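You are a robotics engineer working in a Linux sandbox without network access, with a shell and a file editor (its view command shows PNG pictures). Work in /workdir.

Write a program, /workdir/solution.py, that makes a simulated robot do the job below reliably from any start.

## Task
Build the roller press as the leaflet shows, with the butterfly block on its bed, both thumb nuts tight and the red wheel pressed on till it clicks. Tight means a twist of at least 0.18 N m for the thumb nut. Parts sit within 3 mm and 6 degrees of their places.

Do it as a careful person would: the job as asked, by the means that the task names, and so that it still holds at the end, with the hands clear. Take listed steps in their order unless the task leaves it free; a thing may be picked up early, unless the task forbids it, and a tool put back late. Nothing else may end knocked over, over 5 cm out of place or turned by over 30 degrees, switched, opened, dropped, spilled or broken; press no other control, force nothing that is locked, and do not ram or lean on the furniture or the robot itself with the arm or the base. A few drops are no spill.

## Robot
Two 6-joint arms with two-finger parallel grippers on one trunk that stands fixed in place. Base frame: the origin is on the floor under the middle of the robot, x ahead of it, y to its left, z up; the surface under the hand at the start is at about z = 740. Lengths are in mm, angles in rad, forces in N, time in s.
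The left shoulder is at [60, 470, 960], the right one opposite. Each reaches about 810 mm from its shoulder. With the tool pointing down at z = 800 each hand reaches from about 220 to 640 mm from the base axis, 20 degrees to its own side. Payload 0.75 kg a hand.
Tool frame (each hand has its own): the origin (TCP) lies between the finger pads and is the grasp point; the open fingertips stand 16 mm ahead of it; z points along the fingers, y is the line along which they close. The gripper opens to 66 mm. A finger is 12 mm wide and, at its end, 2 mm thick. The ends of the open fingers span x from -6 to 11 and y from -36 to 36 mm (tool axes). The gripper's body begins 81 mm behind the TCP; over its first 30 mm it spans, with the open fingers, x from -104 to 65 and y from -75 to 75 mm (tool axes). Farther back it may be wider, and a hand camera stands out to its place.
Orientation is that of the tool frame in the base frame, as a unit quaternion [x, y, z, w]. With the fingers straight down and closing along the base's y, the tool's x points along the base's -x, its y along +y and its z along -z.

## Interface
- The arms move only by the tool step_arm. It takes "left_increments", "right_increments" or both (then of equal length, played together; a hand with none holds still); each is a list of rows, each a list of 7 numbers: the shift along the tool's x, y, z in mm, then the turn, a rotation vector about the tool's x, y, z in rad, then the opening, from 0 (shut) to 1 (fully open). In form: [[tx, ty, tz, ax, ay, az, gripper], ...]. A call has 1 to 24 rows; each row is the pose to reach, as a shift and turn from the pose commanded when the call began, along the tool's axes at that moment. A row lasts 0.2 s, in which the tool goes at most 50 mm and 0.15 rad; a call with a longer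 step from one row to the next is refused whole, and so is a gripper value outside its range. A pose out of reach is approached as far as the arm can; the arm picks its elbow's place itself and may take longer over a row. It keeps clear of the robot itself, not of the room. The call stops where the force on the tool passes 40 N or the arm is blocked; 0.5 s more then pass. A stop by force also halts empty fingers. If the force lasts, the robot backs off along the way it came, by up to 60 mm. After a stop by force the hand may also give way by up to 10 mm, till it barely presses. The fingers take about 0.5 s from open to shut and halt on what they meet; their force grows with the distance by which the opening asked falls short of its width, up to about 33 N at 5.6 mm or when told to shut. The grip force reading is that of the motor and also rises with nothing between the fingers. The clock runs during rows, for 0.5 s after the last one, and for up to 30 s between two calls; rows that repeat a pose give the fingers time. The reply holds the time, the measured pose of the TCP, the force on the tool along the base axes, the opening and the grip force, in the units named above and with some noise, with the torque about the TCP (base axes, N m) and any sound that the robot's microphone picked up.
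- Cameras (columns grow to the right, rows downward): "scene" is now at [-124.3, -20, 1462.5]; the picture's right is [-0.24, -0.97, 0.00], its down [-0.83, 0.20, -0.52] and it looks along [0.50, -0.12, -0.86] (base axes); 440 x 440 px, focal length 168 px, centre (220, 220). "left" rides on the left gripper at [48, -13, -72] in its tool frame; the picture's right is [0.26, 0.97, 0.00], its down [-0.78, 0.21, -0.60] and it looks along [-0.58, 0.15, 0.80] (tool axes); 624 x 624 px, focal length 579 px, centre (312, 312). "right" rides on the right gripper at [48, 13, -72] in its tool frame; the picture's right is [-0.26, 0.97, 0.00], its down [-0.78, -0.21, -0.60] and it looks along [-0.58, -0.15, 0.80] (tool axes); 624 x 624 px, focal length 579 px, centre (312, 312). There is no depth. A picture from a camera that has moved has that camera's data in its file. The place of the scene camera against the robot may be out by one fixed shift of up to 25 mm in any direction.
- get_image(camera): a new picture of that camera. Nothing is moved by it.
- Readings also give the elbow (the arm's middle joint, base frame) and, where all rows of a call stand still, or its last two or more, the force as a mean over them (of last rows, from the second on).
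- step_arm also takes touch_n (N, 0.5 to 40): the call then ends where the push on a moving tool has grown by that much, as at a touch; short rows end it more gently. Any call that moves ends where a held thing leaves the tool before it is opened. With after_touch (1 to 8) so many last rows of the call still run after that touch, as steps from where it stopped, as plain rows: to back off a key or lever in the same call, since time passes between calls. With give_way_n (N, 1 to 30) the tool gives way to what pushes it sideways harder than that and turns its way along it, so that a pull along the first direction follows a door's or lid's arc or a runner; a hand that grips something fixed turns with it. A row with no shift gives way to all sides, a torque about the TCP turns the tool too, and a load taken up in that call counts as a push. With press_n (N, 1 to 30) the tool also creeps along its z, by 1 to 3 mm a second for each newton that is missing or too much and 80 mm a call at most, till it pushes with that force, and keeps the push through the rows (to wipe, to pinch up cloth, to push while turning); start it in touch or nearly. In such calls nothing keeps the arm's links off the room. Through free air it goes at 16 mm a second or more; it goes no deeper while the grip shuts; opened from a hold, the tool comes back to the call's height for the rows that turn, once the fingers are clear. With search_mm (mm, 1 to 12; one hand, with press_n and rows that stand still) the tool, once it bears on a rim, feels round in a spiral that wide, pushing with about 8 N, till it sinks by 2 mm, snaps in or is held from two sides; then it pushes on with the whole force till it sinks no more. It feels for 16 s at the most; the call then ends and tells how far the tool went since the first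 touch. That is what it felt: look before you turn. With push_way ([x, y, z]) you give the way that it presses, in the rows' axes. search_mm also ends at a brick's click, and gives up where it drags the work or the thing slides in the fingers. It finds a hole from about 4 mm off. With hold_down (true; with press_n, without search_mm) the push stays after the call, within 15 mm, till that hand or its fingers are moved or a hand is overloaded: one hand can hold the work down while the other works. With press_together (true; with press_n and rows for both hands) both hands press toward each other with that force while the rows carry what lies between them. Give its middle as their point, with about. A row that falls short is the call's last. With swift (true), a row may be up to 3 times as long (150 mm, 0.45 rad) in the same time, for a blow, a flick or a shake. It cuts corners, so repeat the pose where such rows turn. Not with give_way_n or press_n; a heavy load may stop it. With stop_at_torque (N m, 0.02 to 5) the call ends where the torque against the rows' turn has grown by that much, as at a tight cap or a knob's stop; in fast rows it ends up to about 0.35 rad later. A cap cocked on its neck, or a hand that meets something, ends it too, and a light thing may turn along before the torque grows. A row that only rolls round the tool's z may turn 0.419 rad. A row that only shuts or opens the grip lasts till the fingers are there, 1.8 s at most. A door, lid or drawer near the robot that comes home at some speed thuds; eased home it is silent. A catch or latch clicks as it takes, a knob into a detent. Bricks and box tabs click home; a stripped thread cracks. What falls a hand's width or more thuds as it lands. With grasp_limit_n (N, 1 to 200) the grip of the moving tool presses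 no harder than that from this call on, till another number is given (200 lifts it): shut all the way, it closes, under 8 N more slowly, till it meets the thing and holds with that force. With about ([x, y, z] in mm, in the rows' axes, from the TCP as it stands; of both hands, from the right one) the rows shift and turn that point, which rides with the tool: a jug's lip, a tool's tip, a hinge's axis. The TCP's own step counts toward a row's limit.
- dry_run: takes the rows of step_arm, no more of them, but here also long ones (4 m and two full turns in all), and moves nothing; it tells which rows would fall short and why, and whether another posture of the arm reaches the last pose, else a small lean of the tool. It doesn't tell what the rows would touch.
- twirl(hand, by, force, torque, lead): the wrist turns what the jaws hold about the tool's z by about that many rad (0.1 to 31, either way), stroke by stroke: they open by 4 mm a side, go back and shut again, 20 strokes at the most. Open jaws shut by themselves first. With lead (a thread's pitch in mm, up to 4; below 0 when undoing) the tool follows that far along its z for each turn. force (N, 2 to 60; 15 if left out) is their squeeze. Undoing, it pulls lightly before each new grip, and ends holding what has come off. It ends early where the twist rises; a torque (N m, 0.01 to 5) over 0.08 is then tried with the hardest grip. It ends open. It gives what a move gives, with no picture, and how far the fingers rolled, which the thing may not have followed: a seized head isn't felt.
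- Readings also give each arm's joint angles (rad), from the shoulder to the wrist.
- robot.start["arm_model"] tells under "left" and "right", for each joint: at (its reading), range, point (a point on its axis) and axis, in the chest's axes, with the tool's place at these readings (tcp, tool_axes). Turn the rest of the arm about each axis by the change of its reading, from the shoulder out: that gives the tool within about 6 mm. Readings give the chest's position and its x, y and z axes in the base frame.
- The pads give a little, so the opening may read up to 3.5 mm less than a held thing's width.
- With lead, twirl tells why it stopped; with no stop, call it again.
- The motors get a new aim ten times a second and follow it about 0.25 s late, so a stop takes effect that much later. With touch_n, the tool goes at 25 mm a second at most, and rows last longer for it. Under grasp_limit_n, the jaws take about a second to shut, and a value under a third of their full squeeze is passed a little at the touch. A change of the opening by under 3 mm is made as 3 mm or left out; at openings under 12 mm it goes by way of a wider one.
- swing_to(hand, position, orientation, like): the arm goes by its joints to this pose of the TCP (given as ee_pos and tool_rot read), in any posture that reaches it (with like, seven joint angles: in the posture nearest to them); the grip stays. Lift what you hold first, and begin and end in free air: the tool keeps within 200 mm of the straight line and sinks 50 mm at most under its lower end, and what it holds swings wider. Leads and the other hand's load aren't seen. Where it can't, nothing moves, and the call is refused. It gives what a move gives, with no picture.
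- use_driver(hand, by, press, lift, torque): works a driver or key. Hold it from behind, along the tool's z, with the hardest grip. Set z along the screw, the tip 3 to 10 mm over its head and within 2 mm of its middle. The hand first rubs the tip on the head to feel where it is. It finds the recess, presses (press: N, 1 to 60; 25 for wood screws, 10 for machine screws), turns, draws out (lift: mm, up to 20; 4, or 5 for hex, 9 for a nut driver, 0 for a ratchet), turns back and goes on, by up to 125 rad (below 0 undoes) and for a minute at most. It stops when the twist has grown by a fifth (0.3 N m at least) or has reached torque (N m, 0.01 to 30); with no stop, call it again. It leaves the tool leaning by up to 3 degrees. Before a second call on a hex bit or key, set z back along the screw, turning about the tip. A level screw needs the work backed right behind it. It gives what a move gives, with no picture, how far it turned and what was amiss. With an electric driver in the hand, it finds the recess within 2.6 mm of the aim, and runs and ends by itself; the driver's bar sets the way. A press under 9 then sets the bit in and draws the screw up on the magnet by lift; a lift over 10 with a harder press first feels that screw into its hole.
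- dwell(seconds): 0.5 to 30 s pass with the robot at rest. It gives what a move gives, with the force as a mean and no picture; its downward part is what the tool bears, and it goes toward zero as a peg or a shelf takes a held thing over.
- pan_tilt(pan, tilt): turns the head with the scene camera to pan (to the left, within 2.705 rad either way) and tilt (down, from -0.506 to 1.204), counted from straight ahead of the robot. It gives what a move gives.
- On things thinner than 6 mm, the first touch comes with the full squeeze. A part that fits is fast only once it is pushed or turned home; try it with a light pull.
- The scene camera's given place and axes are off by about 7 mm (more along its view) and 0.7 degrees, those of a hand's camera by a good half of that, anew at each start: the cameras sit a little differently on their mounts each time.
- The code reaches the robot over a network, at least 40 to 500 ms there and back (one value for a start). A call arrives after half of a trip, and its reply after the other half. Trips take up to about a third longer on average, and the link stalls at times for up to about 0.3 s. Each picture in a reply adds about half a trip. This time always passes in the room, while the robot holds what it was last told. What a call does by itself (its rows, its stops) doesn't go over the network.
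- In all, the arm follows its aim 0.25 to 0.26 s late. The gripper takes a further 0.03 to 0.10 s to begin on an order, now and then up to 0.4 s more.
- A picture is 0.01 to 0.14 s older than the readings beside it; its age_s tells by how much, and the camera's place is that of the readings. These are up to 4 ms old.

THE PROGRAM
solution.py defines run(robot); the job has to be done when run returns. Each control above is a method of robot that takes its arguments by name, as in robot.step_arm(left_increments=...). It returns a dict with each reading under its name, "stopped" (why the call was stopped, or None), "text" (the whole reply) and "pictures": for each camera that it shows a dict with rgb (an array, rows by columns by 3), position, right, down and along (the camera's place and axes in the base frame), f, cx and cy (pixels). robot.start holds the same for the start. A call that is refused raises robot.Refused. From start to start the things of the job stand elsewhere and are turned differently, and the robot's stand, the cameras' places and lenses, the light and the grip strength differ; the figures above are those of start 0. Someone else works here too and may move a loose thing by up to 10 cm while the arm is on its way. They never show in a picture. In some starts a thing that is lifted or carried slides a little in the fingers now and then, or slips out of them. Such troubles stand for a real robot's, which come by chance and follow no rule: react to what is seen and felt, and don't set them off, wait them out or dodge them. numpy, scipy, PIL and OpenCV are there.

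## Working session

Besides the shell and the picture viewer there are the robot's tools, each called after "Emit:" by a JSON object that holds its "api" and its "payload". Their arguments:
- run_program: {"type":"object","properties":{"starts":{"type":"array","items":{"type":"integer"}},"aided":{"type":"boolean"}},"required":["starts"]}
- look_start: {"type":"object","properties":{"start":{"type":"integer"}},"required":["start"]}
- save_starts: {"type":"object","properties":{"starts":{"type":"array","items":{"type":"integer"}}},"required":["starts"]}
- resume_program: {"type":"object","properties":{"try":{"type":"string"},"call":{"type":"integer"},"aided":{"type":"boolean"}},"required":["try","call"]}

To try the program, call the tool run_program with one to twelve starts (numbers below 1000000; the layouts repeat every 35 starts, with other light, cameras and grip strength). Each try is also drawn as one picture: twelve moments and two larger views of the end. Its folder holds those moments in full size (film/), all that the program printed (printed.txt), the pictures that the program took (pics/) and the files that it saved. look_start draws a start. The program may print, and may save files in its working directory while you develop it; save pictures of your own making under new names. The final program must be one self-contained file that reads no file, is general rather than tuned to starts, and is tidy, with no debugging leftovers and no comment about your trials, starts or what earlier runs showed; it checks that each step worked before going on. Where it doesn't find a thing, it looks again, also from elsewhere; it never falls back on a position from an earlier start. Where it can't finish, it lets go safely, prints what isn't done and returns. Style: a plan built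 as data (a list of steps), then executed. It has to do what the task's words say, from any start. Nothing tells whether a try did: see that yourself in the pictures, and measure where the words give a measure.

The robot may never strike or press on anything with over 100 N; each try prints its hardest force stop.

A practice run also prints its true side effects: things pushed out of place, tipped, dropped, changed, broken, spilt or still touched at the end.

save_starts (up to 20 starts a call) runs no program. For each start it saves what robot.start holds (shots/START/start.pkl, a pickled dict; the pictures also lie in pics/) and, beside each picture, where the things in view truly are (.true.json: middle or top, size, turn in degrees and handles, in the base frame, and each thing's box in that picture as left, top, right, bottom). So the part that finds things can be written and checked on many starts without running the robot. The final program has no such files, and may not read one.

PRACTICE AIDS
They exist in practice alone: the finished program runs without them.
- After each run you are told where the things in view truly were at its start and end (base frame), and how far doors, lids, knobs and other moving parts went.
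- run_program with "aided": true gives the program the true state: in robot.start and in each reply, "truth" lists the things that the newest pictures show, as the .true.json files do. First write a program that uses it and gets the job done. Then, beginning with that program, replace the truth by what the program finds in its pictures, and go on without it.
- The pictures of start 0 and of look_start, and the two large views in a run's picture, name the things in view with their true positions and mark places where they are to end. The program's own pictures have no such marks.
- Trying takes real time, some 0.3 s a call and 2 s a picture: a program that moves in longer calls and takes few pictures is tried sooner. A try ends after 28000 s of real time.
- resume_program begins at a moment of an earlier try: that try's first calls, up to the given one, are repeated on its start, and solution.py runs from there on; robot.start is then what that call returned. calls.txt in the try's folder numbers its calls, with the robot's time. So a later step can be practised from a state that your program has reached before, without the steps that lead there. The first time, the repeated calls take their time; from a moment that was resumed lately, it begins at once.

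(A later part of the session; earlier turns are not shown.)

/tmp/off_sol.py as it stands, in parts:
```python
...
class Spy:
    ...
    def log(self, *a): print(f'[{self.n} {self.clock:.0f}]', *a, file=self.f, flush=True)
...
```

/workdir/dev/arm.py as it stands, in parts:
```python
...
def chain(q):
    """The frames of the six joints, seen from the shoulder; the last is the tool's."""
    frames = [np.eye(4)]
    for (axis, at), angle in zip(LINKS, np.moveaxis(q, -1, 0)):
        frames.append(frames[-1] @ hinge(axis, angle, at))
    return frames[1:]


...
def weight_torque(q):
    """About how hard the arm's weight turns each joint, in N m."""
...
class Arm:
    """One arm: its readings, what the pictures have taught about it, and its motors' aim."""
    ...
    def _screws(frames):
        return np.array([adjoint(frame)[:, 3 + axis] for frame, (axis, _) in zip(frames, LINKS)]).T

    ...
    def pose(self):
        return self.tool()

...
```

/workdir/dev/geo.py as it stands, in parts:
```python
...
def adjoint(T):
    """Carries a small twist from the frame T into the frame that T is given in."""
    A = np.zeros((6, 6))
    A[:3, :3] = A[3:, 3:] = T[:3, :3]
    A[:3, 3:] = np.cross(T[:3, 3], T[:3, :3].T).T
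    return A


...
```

```bash
cd /workdir && cat > dev/lg.sh <<'E'
sed 's/array//g; s/\[ */[/g; s/  */ /g; s/\([0-9]\)\.\([] ]\)/\1\2/g' /workdir/runs/$1*/log.txt | cut -c1-${2:-170}
E
sh dev/lg.sh 021 | head -130
```

```text
[215 380] take left bearing lean 0 w 21 [282.2 257 745.8 2.3 -0.3 -53.3]
[219 387] watch left bearing q0.68 sh1.00 su8 [321.9 74.4 3.6 1.1 0.7 -139.9]
[222 390] watch left bearing q0.69 sh1.00 su5 [321.8 74.6 4.1 0.9 0.5 -140.1]
[225 394] nudge miss [-0.97 0.92 -1.16] [] lag [-0 0 0 1 -3 -0] [2.7 -3.7 -4.9]
[227 396] took 20.6 [0 0 1.1 -0 -0.2 0 ]
[229 398] watch left bearing q0.62 sh0.82 su0 [321.5 76.1 26 0.4 -0.1 -139.7]
[232 404] watch left bearing q0.60 sh0.83 su0 [144.9 68 24.9 0.4 0.4 -87.1]
[233 407] release [([145.4, 66.1, 3.4, 0.1, -0 , -87.2])] lag [0 11 2 0 -15 0] [-1.2 2.3 18.1]
[238 412] watch left bearing q0.63 sh1.00 su0 [145.4 65.6 3.4 0.7 0.1 -87.4]
[240 420] take right bearing lean -20 w 21 [281 80.1 746.7 0.7 0.1 -0.5]
[244 428] watch right bearing q0.73 sh1.00 su5 [145.2 65.3 3.3 -0.3 0 92.4]
[247 431] watch right bearing q0.65 sh1.00 su2 [145.2 65.3 3.4 -0.2 -0 92.3]
[250 435] nudge miss [-0.08 -0.26 0.04] [] lag [0 0 0 0 0 0] [3.2 7 -4.9]
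[252 437] took 20.4 [-1.2 -0 -0.4 -0 -0.2 0 ]
[254 439] watch right bearing q0.65 sh0.87 su1 [143.3 65.9 24.9 0.8 0 91.7]
[254 439] CHECKPOINT fetched cpu 6
[261 457] watch right base q0.86 sh0.18 su3 | cheek q0.68 sh0.48 su4 | bearing q0.67 sh0.88 su0 [48.2 -0.8 122.7 -0.1 -0.1 -0.3]
[262 457] watch left base q0.78 sh0.50 su4 | cheek q0.62 sh0.84 su2 | bearing q0.62 sh0.84 su2 [48.2 -1.3 123 -0 -0.1 -0.3]
[264 460] watch right base q0.87 sh0.17 su1 | cheek q0.77 sh0.45 su1 | bearing q0.68 sh0.88 su0 [45.7 0.7 111.7 0 0 -0.2]
[265 460] watch left base q0.79 sh0.47 su3 | cheek q0.68 sh0.76 su2 | bearing q0.62 sh0.97 su2 [45.7 0.6 111.8 0 -0 -0.2]
[267 462] nudge miss [-0.42 -0.04 -0.48] [([46.8, -0.2, 111.9, -0.1, -0.1, -0.3])] lag [0 0 0 0 0 -3] [2.5 2.2 -3.2]
[268 463] nudge miss [0.16 -1.03 -0.34] [([47.7, 0.4, 109.3, -0 , 0 , -0.2])] lag [0 0 0 0 0 -3] [-4.4 -5.4 1.2]
[269 464] nudge miss [-0.67 -1.34 -1.28] [([48.1, -0.4, 106.2, -0.1, -0.1, -0.2])] lag [-1 4 -2 0 4 0] [-3.7 -4 0 ]
[270 466] nudge miss [0.28 1.07 -0.27] [([45.6, 0.4, 101.7, 0.3, 0.7, -0.3])] lag [0 2 0 0 1 -1] [-1.2 0.4 0.9]
[271 470] release [([47.3, -0.9, 34.2, 0.2, -0.1, -0.4])] lag [0 0 13 0 -13 -4] [4.1 3.2 11.5]
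[275 475] watch right base q0.80 sh0.18 su6 | cheek q0.74 sh0.73 su9 | bearing q0.75 sh0.34 su0 [47.5 -1.4 34.8 -0.3 -0.3 -0.7]
[276 475] watch left base q0.79 sh0.46 su1 | cheek q0.77 sh0.80 su1 | bearing q0.77 sh0.47 su2 [47.6 -1 34.4 -0.4 -0.3 -0.7]
[276 475] CHECKPOINT inserted cpu 7
[279 488] take left bearing lean 0 w 21 [306.9 312.2 745.3 -10.8 10.2 43.5]
[282 492] watch left bearing q0.70 sh1.00 su4 [378.4 52 2.4 11.3 -10.3 136.7]
[285 495] watch left bearing q0.63 sh1.00 su3 [378.4 52 2.4 11.4 -10.3 136.8]
[288 499] nudge miss [0.34 0.34 0.14] [] lag [0 0 0 0 0 -5] [1.6 -0.6 2.3]
[290 501] took 20.6 [-1.2 0 -0.4 0 0 -0 ]
[292 503] watch left bearing q0.56 sh0.85 su0 [379.4 52.2 23.5 11.6 -10.5 137.1]
[297 514] watch left bearing q0.61 sh0.84 su0 [145 68.5 24.7 -0.1 0.5 -87.4]
[298 517] release [([144.8, 67.3, 3.5, -0.1, 0.1, -86.8])] lag [0 12 1 4 -14 0] [-3.4 5.3 15 ]
[303 522] watch left bearing q0.68 sh1.00 su0 [143.3 67.5 3 0.6 0.4 -86.7]
[305 530] take right bearing lean -20 w 21 [279 78 746.1 0.6 0.4 0.3]
[309 539] watch right bearing q0.71 sh1.00 su5 [143.3 67.3 3.5 -0.3 -0.1 93 ]
[312 542] watch right bearing q0.62 sh1.00 su4 [143.1 67.3 3.5 -0.1 -0.1 92.9]
[315 545] nudge miss [1.68 -1.3 -0.35] [] lag [0 0 0 6 0 -11] [-3.5 -7 1.5]
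[317 548] took 20.6 [0.9 -0 -0.1 -0 -0.3 -0 ]
[319 550] watch right bearing q0.65 sh0.84 su0 [140.3 67.7 25.2 0.9 0 92.7]
[319 550] CHECKPOINT fetched cpu 12
[325 566] watch right base q0.88 sh0.19 su5 | cheek q0.72 sh0.32 su2 | bearing q0.62 sh0.83 su0 [-47.1 -0.6 120.6 -0.1 0.2 0 ]
[326 566] watch left base q0.81 sh0.53 su1 | cheek q0.59 sh0.81 su4 | bearing q0.67 sh0.67 su4 [-47.1 0.1 121.3 0 0.2 -0 ]
[328 568] watch right base q0.90 sh0.18 su1 | cheek q0.65 sh0.34 su1 | bearing q0.63 sh0.83 su1 [-47.4 -0.3 112.3 0 0.1 -0.4]
[329 568] watch left base q0.82 sh0.55 su3 | cheek q0.64 sh0.77 su1 | bearing q0.68 sh0.70 su3 [-47.5 -0.3 112.3 0.1 0.1 -0.4]
[332 571] nudge miss [-0.08 -0.26 -0.47] [([-46.6, 0.3, 112.1, -0 , -0.1, -0.4])] lag [0 0 0 0 0 -5] [3.5 6.6 -3.2]
[333 572] nudge miss [0.06 -0.3 -0.75] [([-46.6, 0.4, 109.9, -0 , 0 , -0.3])] lag [0 3 -3 0 0 -5] [-2.2 -3.1 -0.3]
[334 574] nudge miss [-0.12 1.18 -0.28] [([-48 , 0.1, 105.4, 0.4, 0.5, -0.3])] lag [0 3 -2 0 0 -0] [-1.8 -3.6 0.9]
[335 578] release [([-46.1, -0.2, 34.1, -0.2, 0 , -0.3])] lag [0 5 3 0 -6 1] [-2.5 -1 6.6]
[339 583] watch right base q0.86 sh0.18 su3 | cheek q0.71 sh0.72 su11 | bearing q0.67 sh0.43 su3 [-46.5 -1.3 33.4 -0.4 1 -0.7]
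[340 583] watch left base q0.82 sh0.55 su2 | cheek q0.84 sh0.47 su2 | bearing q0.59 sh0.47 su3 [-46.5 -0.9 33.8 -0.3 1 -0.6]
[340 583] CHECKPOINT inserted cpu 13
[342 590] take left drive roller lean 0 w 30 [406.7 221.6 763.7 0 0.9 -89.2]
[345 595] watch left drive roller q0.60 sh0.60 su2 [293.5 -52.7 20.5 0 0.9 -176.2]
[348 598] watch left drive roller q0.65 sh0.67 su2 [293.5 -52.8 20.4 0 0.8 -176.3]
[351 602] nudge miss [0.84 -1.8 1.69] [] lag [0 0 0 0 0 0] [2.3 -2 -4.5]
[353 604] took 29.3 [-1.1 -0 -1.3 -0 -0 -0 ]
[355 606] watch left drive roller q0.65 sh0.72 su0 [293.3 -53.4 41.6 0.5 0.3 -176.2]
[355 606] CHECKPOINT fetched cpu 14
[362 625] watch left base q0.70 sh0.18 su5 | drive roller q0.68 sh0.70 su4 [-2.5 -0.1 123.9 0.1 0.8 -0.8]
[363 625] watch right base q0.72 sh0.42 su5 | drive roller q0.76 sh0.89 su1 [-2.6 -0.1 123.8 0.1 0.7 -0.8]
[365 627] watch left base q0.73 sh0.18 su3 | drive roller q0.70 sh0.70 su0 [1.2 0.2 114.2 0.2 -0.1 -0 ]
[366 627] watch right base q0.77 sh0.42 su1 | drive roller q0.79 sh0.88 su7 [1.2 0.2 113.9 0.2 -0.1 -0.1]
[370 631] nudge miss [-1.78 1.4 -2.74] [([-1.3, -1.9, 117.7, -0.1, 0.5, 0.3])] lag [-0 0 3 0 -1 0] [5.2 -12.4 -4.1]
[371 633] nudge miss [0.1 -0.33 0.38] [([0.3, 0.1, 112.1, 0.1, -0.1, -0.1])] lag [0 4 -7 0 1 0] [1.5 -4 1.4]
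[372 634] nudge miss [1.55 -2.01 0.73] [([1.9, 1.7, 107.8, 0.4, -0.8, -0.1])] lag [0 2 -6 0 -1 0] [-4.1 7.6 -0.8]
[373 638] release [([-0.5, 0.1, 48.7, 0 , 0.1, 0.3])] lag [0 4 7 1 -11 0] [-0.2 1.5 2.5]
[377 643] watch left base q0.73 sh0.19 su2 | drive roller q0.72 sh0.50 su0 [-0.5 0.1 48.8 -0.2 0.3 0.3]
[378 643] watch right base q0.77 sh0.42 su1 | drive roller q0.69 sh0.50 su4 [-0.4 -0 48.7 -0.2 0.2 0.4]
[378 643] CHECKPOINT inserted cpu 16
[379 649] take left bed rest lean 0 w 12 [473.5 111.3 747.3 -0.6 0 90.1]
[385 662] watch left bed rest q0.67 sh0.69 su7 [187.1 -124.9 4.2 -0.3 -0.1 3.4]
[388 665] watch left bed rest q0.52 sh0.88 su3 [187.2 -124.8 4.2 -0.2 -0.2 3.4]
[391 669] nudge miss [-1.43 -0.28 -1.48] [] lag [0 0 0 0 0 -1] [9.8 -8.7 -2.9]
[393 672] took 10.8 [-0.7 -0 1.5 0 0.2 0 ]
[395 673] watch left bed rest q0.46 sh0.65 su0 [189 -123.7 23.4 0.9 -0.3 3.4]
[395 673] CHECKPOINT fetched cpu 17
[402 694] watch left base q0.58 sh0.03 su1 | bed rest q0.52 sh0.61 su8 [0.1 51.5 32.9 3.8 -1.6 -0 ]
[403 694] watch right base q0.84 sh0.54 su1 | bed rest q0.74 sh0.74 su4 [3.6 51.9 22.4 1.3 -1.3 0.2]
[405 696] watch left base q0.67 sh0.06 su6 | bed rest q0.51 sh0.62 su7 [-2.6 50 26.1 -0 -0.2 -0.1]
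[406 696] watch right base q0.86 sh0.54 su0 | bed rest q0.68 sh0.77 su3 [-2.4 50.1 26.1 -0 -0.1 -0.1]
[408 698] watch left base q0.65 sh0.06 su10 | bed rest q0.46 sh0.61 su0 [-0.5 50.4 23.4 -0 -0.2 -0.4]
[409 698] watch right base q0.85 sh0.53 su0 | bed rest q0.72 sh0.76 su3 [-0.5 50.4 23.4 -0 -0.1 -0.3]
[413 702] nudge miss [-0.84 1.43 -1.59] [([-1.4, 49.1, 24.6, -0.1, 0.4, -0.3])] lag [-0 -0 2 0 0 0] [4.5 -15.2 -2.6]
[414 703] nudge miss [1.54 -2.58 0.74] [([2.5, 51.7, 19.8, 0.3, -0.4, -0.4])] lag [0 4 0 0 0 -0] [-1.4 3.4 4.3]
[415 704] nudge miss [0.32 0.97 -3.02] [([-1 , 50.3, 19.5, 0.1, -0.1, -0.6])] lag [1 1 0 0 0 -1] [-5.3 12.2 5.2]
[416 706] nudge miss [-1.8 3.58 -6.79] [([-3.5, 48 , 19.8, 0 , 0.1, -0.4])] lag [0 4 0 0 -6 -0] [-2.6 4.8 9.6]
[417 707] nudge miss [-1.04 3.11 1.01] [([-3.1, 48.8, 9 , 0.1, -0 , -0.2])] lag [0 4 0 0 5 0] [2 -3 1]
[418 708] release [([-3.1, 49 , 8.7, -0.5, 0.7, -0.1])] lag [0 0 0 0 0 0] [6.6 -14.6 -1.6]
[422 713] watch left base q0.81 sh0.08 su2 | bed rest q0.63 sh0.74 su5 [-1.6 49.9 9.3 0 0.6 -0.3]
[423 713] watch right base q0.85 sh0.52 su1 | bed rest q0.61 sh0.82 su6 [-1 50.1 8.7 -0.1 0.4 -0.4]
[423 713] CHECKPOINT inserted cpu 18
[424 718] take left bed rest lean 20 w 12 [531.2 110 745.7 -1.8 1.2 89.6]
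[429 726] watch left bed rest q0.55 sh1.00 su1 [190.7 -180 4.3 0.3 0.2 -176.5]
[432 729] watch left bed rest q0.55 sh1.00 su4 [191.2 -179.6 4.6 0.2 0.3 -176.5]
[435 733] nudge miss [-1.51 0.42 -2.26] [] lag [0 0 0 -1 0 1] [10.1 -5.7 -3.4]
[437 735] took 11.3 [-1 0 1.9 -0 -0.1 0 ]
[439 737] watch left bed rest q0.51 sh0.57 su2 [191.5 -178.4 25.7 -1.6 -0.5 -175.7]
[439 737] CHECKPOINT fetched cpu 19
[444 749] watch left base q0.78 sh0.16 su10 | bed rest q0.56 sh0.51 su1 [-1.4 -52.3 32.5 -0.2 0.5 -0.1]
[445 749] watch right base q0.81 sh0.47 su2 | bed rest q0.68 sh0.73 su1 [1.4 -52.6 32.1 -1.3 -1.3 -0 ]
[447 751] watch left base q0.68 sh0.18 su7 | bed rest q0.40 sh0.49 su20 [0.2 -48.6 24.3 0.1 -0.3 -0.2]
[448 751] watch right base q0.84 sh0.45 su1 | bed rest q0.68 sh0.74 su2 [0.1 -48.7 24.2 0.1 -0.3 -0.2]
[452 756] nudge miss [0.82 0.03 0.49] [([-0.1, -49.2, 22.5, -0.1, 0.1, -0.4])] lag [0 0 -1 0 0 -3] [8.4 -13.4 -2.3]
[453 757] nudge miss [0.03 -0.59 -0.23] [([0.6, -49.9, 20.7, -0.2, -0 , -0.1])] lag [1 6 -11 0 6 0] [-2.3 3.7 0.2]
[454 758] nudge miss [1.43 -1.07 -4.16] [([1 , -48.5, 20.7, 0 , -0.2, -0.2])] lag [0 11 -7 0 0 0] [-4.4 6.2 0.9]
[455 760] nudge miss [0.12 0.09 -7.01] [([-0.1, -49.9, 20 , 0.1, -0.1, -0.2])] lag [0 10 3 0 -0 0] [-7.2 10.3 4.7]
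[456 761] nudge miss [-0.74 3.66 -8.87] [([-3.6, -50.9, 18.9, 0.1, 0.4, 0.2])] lag [0 11 3 1 0 0] [-9.9 14.4 6.3]
[456 761] Traceback (most recent call last):
 File "solution.py", line 1909, in run
 S.insert(st); checkpoint('inserted')
 ~~~~~~~~^^^^
 File "solution.py", line 1801, in insert
 raise Trouble(f"the {step.kind.name} does not go in")
<run_path>.Trouble: the bed rest does not go in
```

```bash
cd /workdir/dev && cat > /tmp/t.py <<'E'
from dv import *
D=np.loadtxt(glob.glob('/workdir/runs/021*/motors.txt')[0]);D=D[D[:,1]==1]
q,aim,way,F,M=D[:,2:8],D[:,8:14],D[:,14:20],D[:,20:23],D[:,23:26]
tau=[]
for qq,f,m in zip(q,F,M):
    fr=chain(qq);J=adjoint(pose(-fr[-1][:3,3]))@Arm._screws(fr);tau.append(J[:3].T@f/1000+J[3:].T@m)
tau=np.array(tau);e=(aim-q)*1000;G=weight_torque(q)
for j in range(6):
    A=np.c_[e[:,j],G[:,j],np.ones(len(e))];w=np.ones(len(e))
    for _ in range(8):
        c=np.linalg.lstsq(A*w[:,None],-tau[:,j]*w,rcond=None)[0];r=A@c+tau[:,j];w=1/np.sqrt(1+(r/(1.5*np.median(abs(r))))**2)
    print(j,'K',round(c[0]*1000,1),'G',round(c[1],2),'c',round(c[2],2),'res',np.median(abs(r)).round(3),'-> mrad',(np.median(abs(r))/c[0]).round(2),'G range',G[:,j].min().round(1),G[:,j].max().round(1))
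for i in range(len(D)):
    if 404<=D[i,0]<=417 or 446<=D[i,0]<=456 or 364<=D[i,0]<=372: print(int(D[i,0]),'daim',((aim[i]-aim[i-1])*1000).round(0),'dq',((q[i]-q[i-1])*1000).round(1),'e',e[i].round(0),'tau',-tau[i,:3].round(1))
E
python3 - < /tmp/t.py | sed 's/  */ /g'
```

```text
0 K 41.3 G 0.0 c -0.03 res 0.2 -> mrad 4.85 G range 0.0 0.0
1 K 55.8 G 0.08 c 0.25 res 0.769 -> mrad 13.79 G range 2.5 10.1
2 K 169.3 G -0.05 c 0.91 res 0.909 -> mrad 5.37 G range 1.7 4.0
3 K -1.7 G -0.29 c 0.01 res 0.083 -> mrad -49.67 G range -0.2 0.2
4 K 72.1 G -3.93 c 0.3 res 0.611 -> mrad 8.47 G range -0.0 0.3
5 K -1.4 G 0.0 c -0.0 res 0.023 -> mrad -16.15 G range -0.0 0.0
364 daim [ -6. 10. 17. 13. -6. -22.] dq [ -0.2 7.2 17.3 7.5 -8.1 -15. ] e [ -3. -10. -12. 7. 1. -6.] tau [-0.7 -1.4 -2.4]
367 daim [-1. 1. -7. 0. 0. 0.] dq [ -1. 6.6 -11.1 2.2 7.8 -2. ] e [ -3. -16. -8. 5. -7. -4.] tau [-1.5 -2.3 -3.8]
368 daim [ -0. -33. -3. 0. 0. 0.] dq [-1. -0.2 -7.7 -0.5 2.6 -4. ] e [ -2. -48. -3. 5. -9. -0.] tau [-0.1 -3.2 -1.7]
369 daim [ 5. 34. -6. 0. 0. 0.] dq [ 2.1 0.4 -3.8 -0.4 -5.9 2. ] e [ 1. -14. -6. 6. -3. -2.] tau [-0.4 -1.3 -2.2]
370 daim [ -4. -37. 12. 0. 0. 0.] dq [ 1. -3.4 5. -1. -1.5 -2. ] e [ -5. -48. 1. 7. -2. -0.] tau [ 0.6 -1.2 1.7]
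371 daim [-2. 39. 4. 0. 0. 0.] dq [-2.2 1.2 15.7 1.8 -6.6 4. ] e [ -4. -11. -10. 5. 5. -4.] tau [0.2 1.1 1.2]
372 daim [0. 5. 2. 0. 0. 0.] dq [-1.3 6.9 0.2 0.2 6.6 0. ] e [ -3. -12. -9. 5. -2. -4.] tau [ 0.2 -1.3 -2.2]
404 daim [ -5. -61. 59. 10. -59. -1.] dq [ -4.1 -21.4 33.4 10.6 -43.9 -2. ] e [ -3. -45. 8. 3. -12. -2.] tau [-0.3 0.4 3.3]
407 daim [ 8. -12. 32. -6. -21. 8.] dq [ 0.3 -8. 24. -0.4 -15.3 5. ] e [ 4. -49. 16. -2. -18. 1.] tau [0.1 0.7 3.5]
410 daim [ 1. 42. -3. 0. 0. 0.] dq [ 1.1 -1.2 15. -1.6 -14.3 2. ] e [ 4. -6. -1. -1. -3. -1.] tau [0.3 1.9 0.4]
411 daim [ 1. -49. 4. 0. 0. 0.] dq [ 2.7 -12.4 1.8 -2.3 1.3 0. ] e [ 2. -43. 0. 2. -5. -1.] tau [-0.1 0.6 3.3]
412 daim [ -6. 44. -16. 0. 0. 0.] dq [-0.5 7.8 -5.5 0.6 -4.6 0. ] e [ -4. -7. -10. 1. 0. -1.] tau [-0.4 -0.2 -1. ]
413 daim [ -1. -41. 21. 0. 0. 0.] dq [-0.3 -2.5 1.7 -0. 3. 0. ] e [ -5. -46. 9. 1. -3. -1.] tau [1. 0.5 3.3]
414 daim [-0. 45. -1. 0. 0. 0.] dq [-0.9 2.2 11.7 -0.3 1.5 2. ] e [-4. -3. -3. 1. -4. -3.] tau [-0. 1.8 0.1]
415 daim [ 6. 11. -25. 0. 0. 0.] dq [ -0.9 14.4 -27.1 0.9 8. 1. ] e [ 3. -7. -1. 1. -13. -4.] tau [ 0.1 1.2 -1.9]
416 daim [ -0. 14. -15. 0. 0. 0.] dq [ 1.6 11.1 -22.4 -0. 6.4 -1. ] e [ 1. -4. 6. 1. -19. -3.] tau [0.3 4.5 1.2]
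417 daim [-6. 12. 4. 0. 0. 0.] dq [ -0.6 11.7 13.7 -0.9 -22.8 -4. ] e [-4. -4. -4. 1. 4. 1.] tau [-0.4 1. 1.1]
446 daim [ 12. -32. 45. -42. -37. 27.] dq [ 6.1 -0.5 30.6 -36.6 -29.7 19. ] e [ 3. -50. 19. -7. -21. 6.] tau [0.2 0.1 1.8]
449 daim [ 2. 38. -23. 0. 0. 0.] dq [ 1.1 10.7 -16.4 0.6 -3.7 6. ] e [ 4. -22. 13. -8. -17. -0.] tau [ 0.9 -2.1 -3.3]
450 daim [ 0. -35. 22. 0. 0. 0.] dq [ 0.5 -16.7 36.4 -0.6 -10.9 -2. ] e [ 3. -41. -2. -7. -6. 2.] tau [ 0.7 -2.6 -2. ]
451 daim [-6. 22. 5. 0. 0. 0.] dq [ 0.1 0.2 5.2 -1.8 -3.3 0. ] e [ -3. -19. -1. -5. -3. 2.] tau [-0.3 -0.5 -1.1]
452 daim [ 0. -23. -6. 0. 0. 0.] dq [-0.1 -0.6 -5.9 -3.2 0. 7. ] e [ -3. -42. -2. -2. -3. -5.] tau [-0.4 0.5 2.5]
453 daim [ 8. 29. -5. 0. 0. 0.] dq [ 0.3 0.1 5.5 3.3 -6.6 -4. ] e [ 4. -13. -13. -5. 3. -1.] tau [ 0.1 -0.3 -0.8]
454 daim [-8. 6. 1. 0. 0. 0.] dq [-0.9 1.3 -3. -0.7 6.9 0. ] e [-3. -8. -9. -5. -4. -1.] tau [ 0.5 -0.5 -1.4]
455 daim [ 7. 13. -16. 0. 0. 0.] dq [ 1.9 14.7 -26.7 -2.1 12.2 0. ] e [ 2. -10. 2. -2. -16. -1.] tau [ 0.7 1.2 -1.2]
456 daim [ 0. 16. -22. 0. 0. 0.] dq [ -0.2 14.2 -22.8 -3.9 -0.1 -7. ] e [ 3. -8. 3. 2. -16. 6.] tau [ 0.9 1.6 -1.7]
```

```bash
cd /workdir; ls; ls dev runs | head -100; wc -l dev/*.py
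```

```text
dev
pics
runs
shots
solution.py
start0
dev:
arm.py
belief.py
body.py
build.py
dv.py
fakeworld.py
feas.py
geo.py
hands.py
job.py
kin.py
layout.py
lg.sh
mk.py
off.py
parts.py
parts0.py
plan_view.py
reach.py
scout.py
sh.py
shape.py
sheet.py
sight.py
tdet.py
truth.py
vis0.py
world.py
x_dev.py
x_joint.py
x_spy.py
x_survey.py
x_try.py

runs:
002_start1
004_start1
005_start1
006_start1
007_start1
008_start1
009_start2
009_start3
009_start4
009_start5
010_start0
010_start1
010_start10
010_start14
010_start2
010_start20
010_start26
010_start3
010_start30
010_start33
010_start7
010_start8
011_start2
012_start2
013_start2
014_start1
015_start1
016_start1
017_start1
018_start1
019_start1
020_start1
021_start1
   208 dev/arm.py
    58 dev/belief.py
    79 dev/body.py
    14 dev/build.py
    38 dev/dv.py
    20 dev/fakeworld.py
    16 dev/feas.py
    93 dev/geo.py
    80 dev/hands.py
   104 dev/job.py
    22 dev/kin.py
    88 dev/layout.py
     9 dev/mk.py
     7 dev/off.py
   175 dev/parts.py
    30 dev/parts0.py
     8 dev/plan_view.py
   195 dev/reach.py
   130 dev/scout.py
    13 dev/sh.py
   118 dev/shape.py
    14 dev/sheet.py
   239 dev/sight.py
    38 dev/tdet.py
    14 dev/truth.py
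   128 dev/vis0.py
   246 dev/world.py
    63 dev/x_dev.py
    15 dev/x_joint.py
    30 dev/x_spy.py
    43 dev/x_survey.py
     8 dev/x_try.py
  2343 total
```

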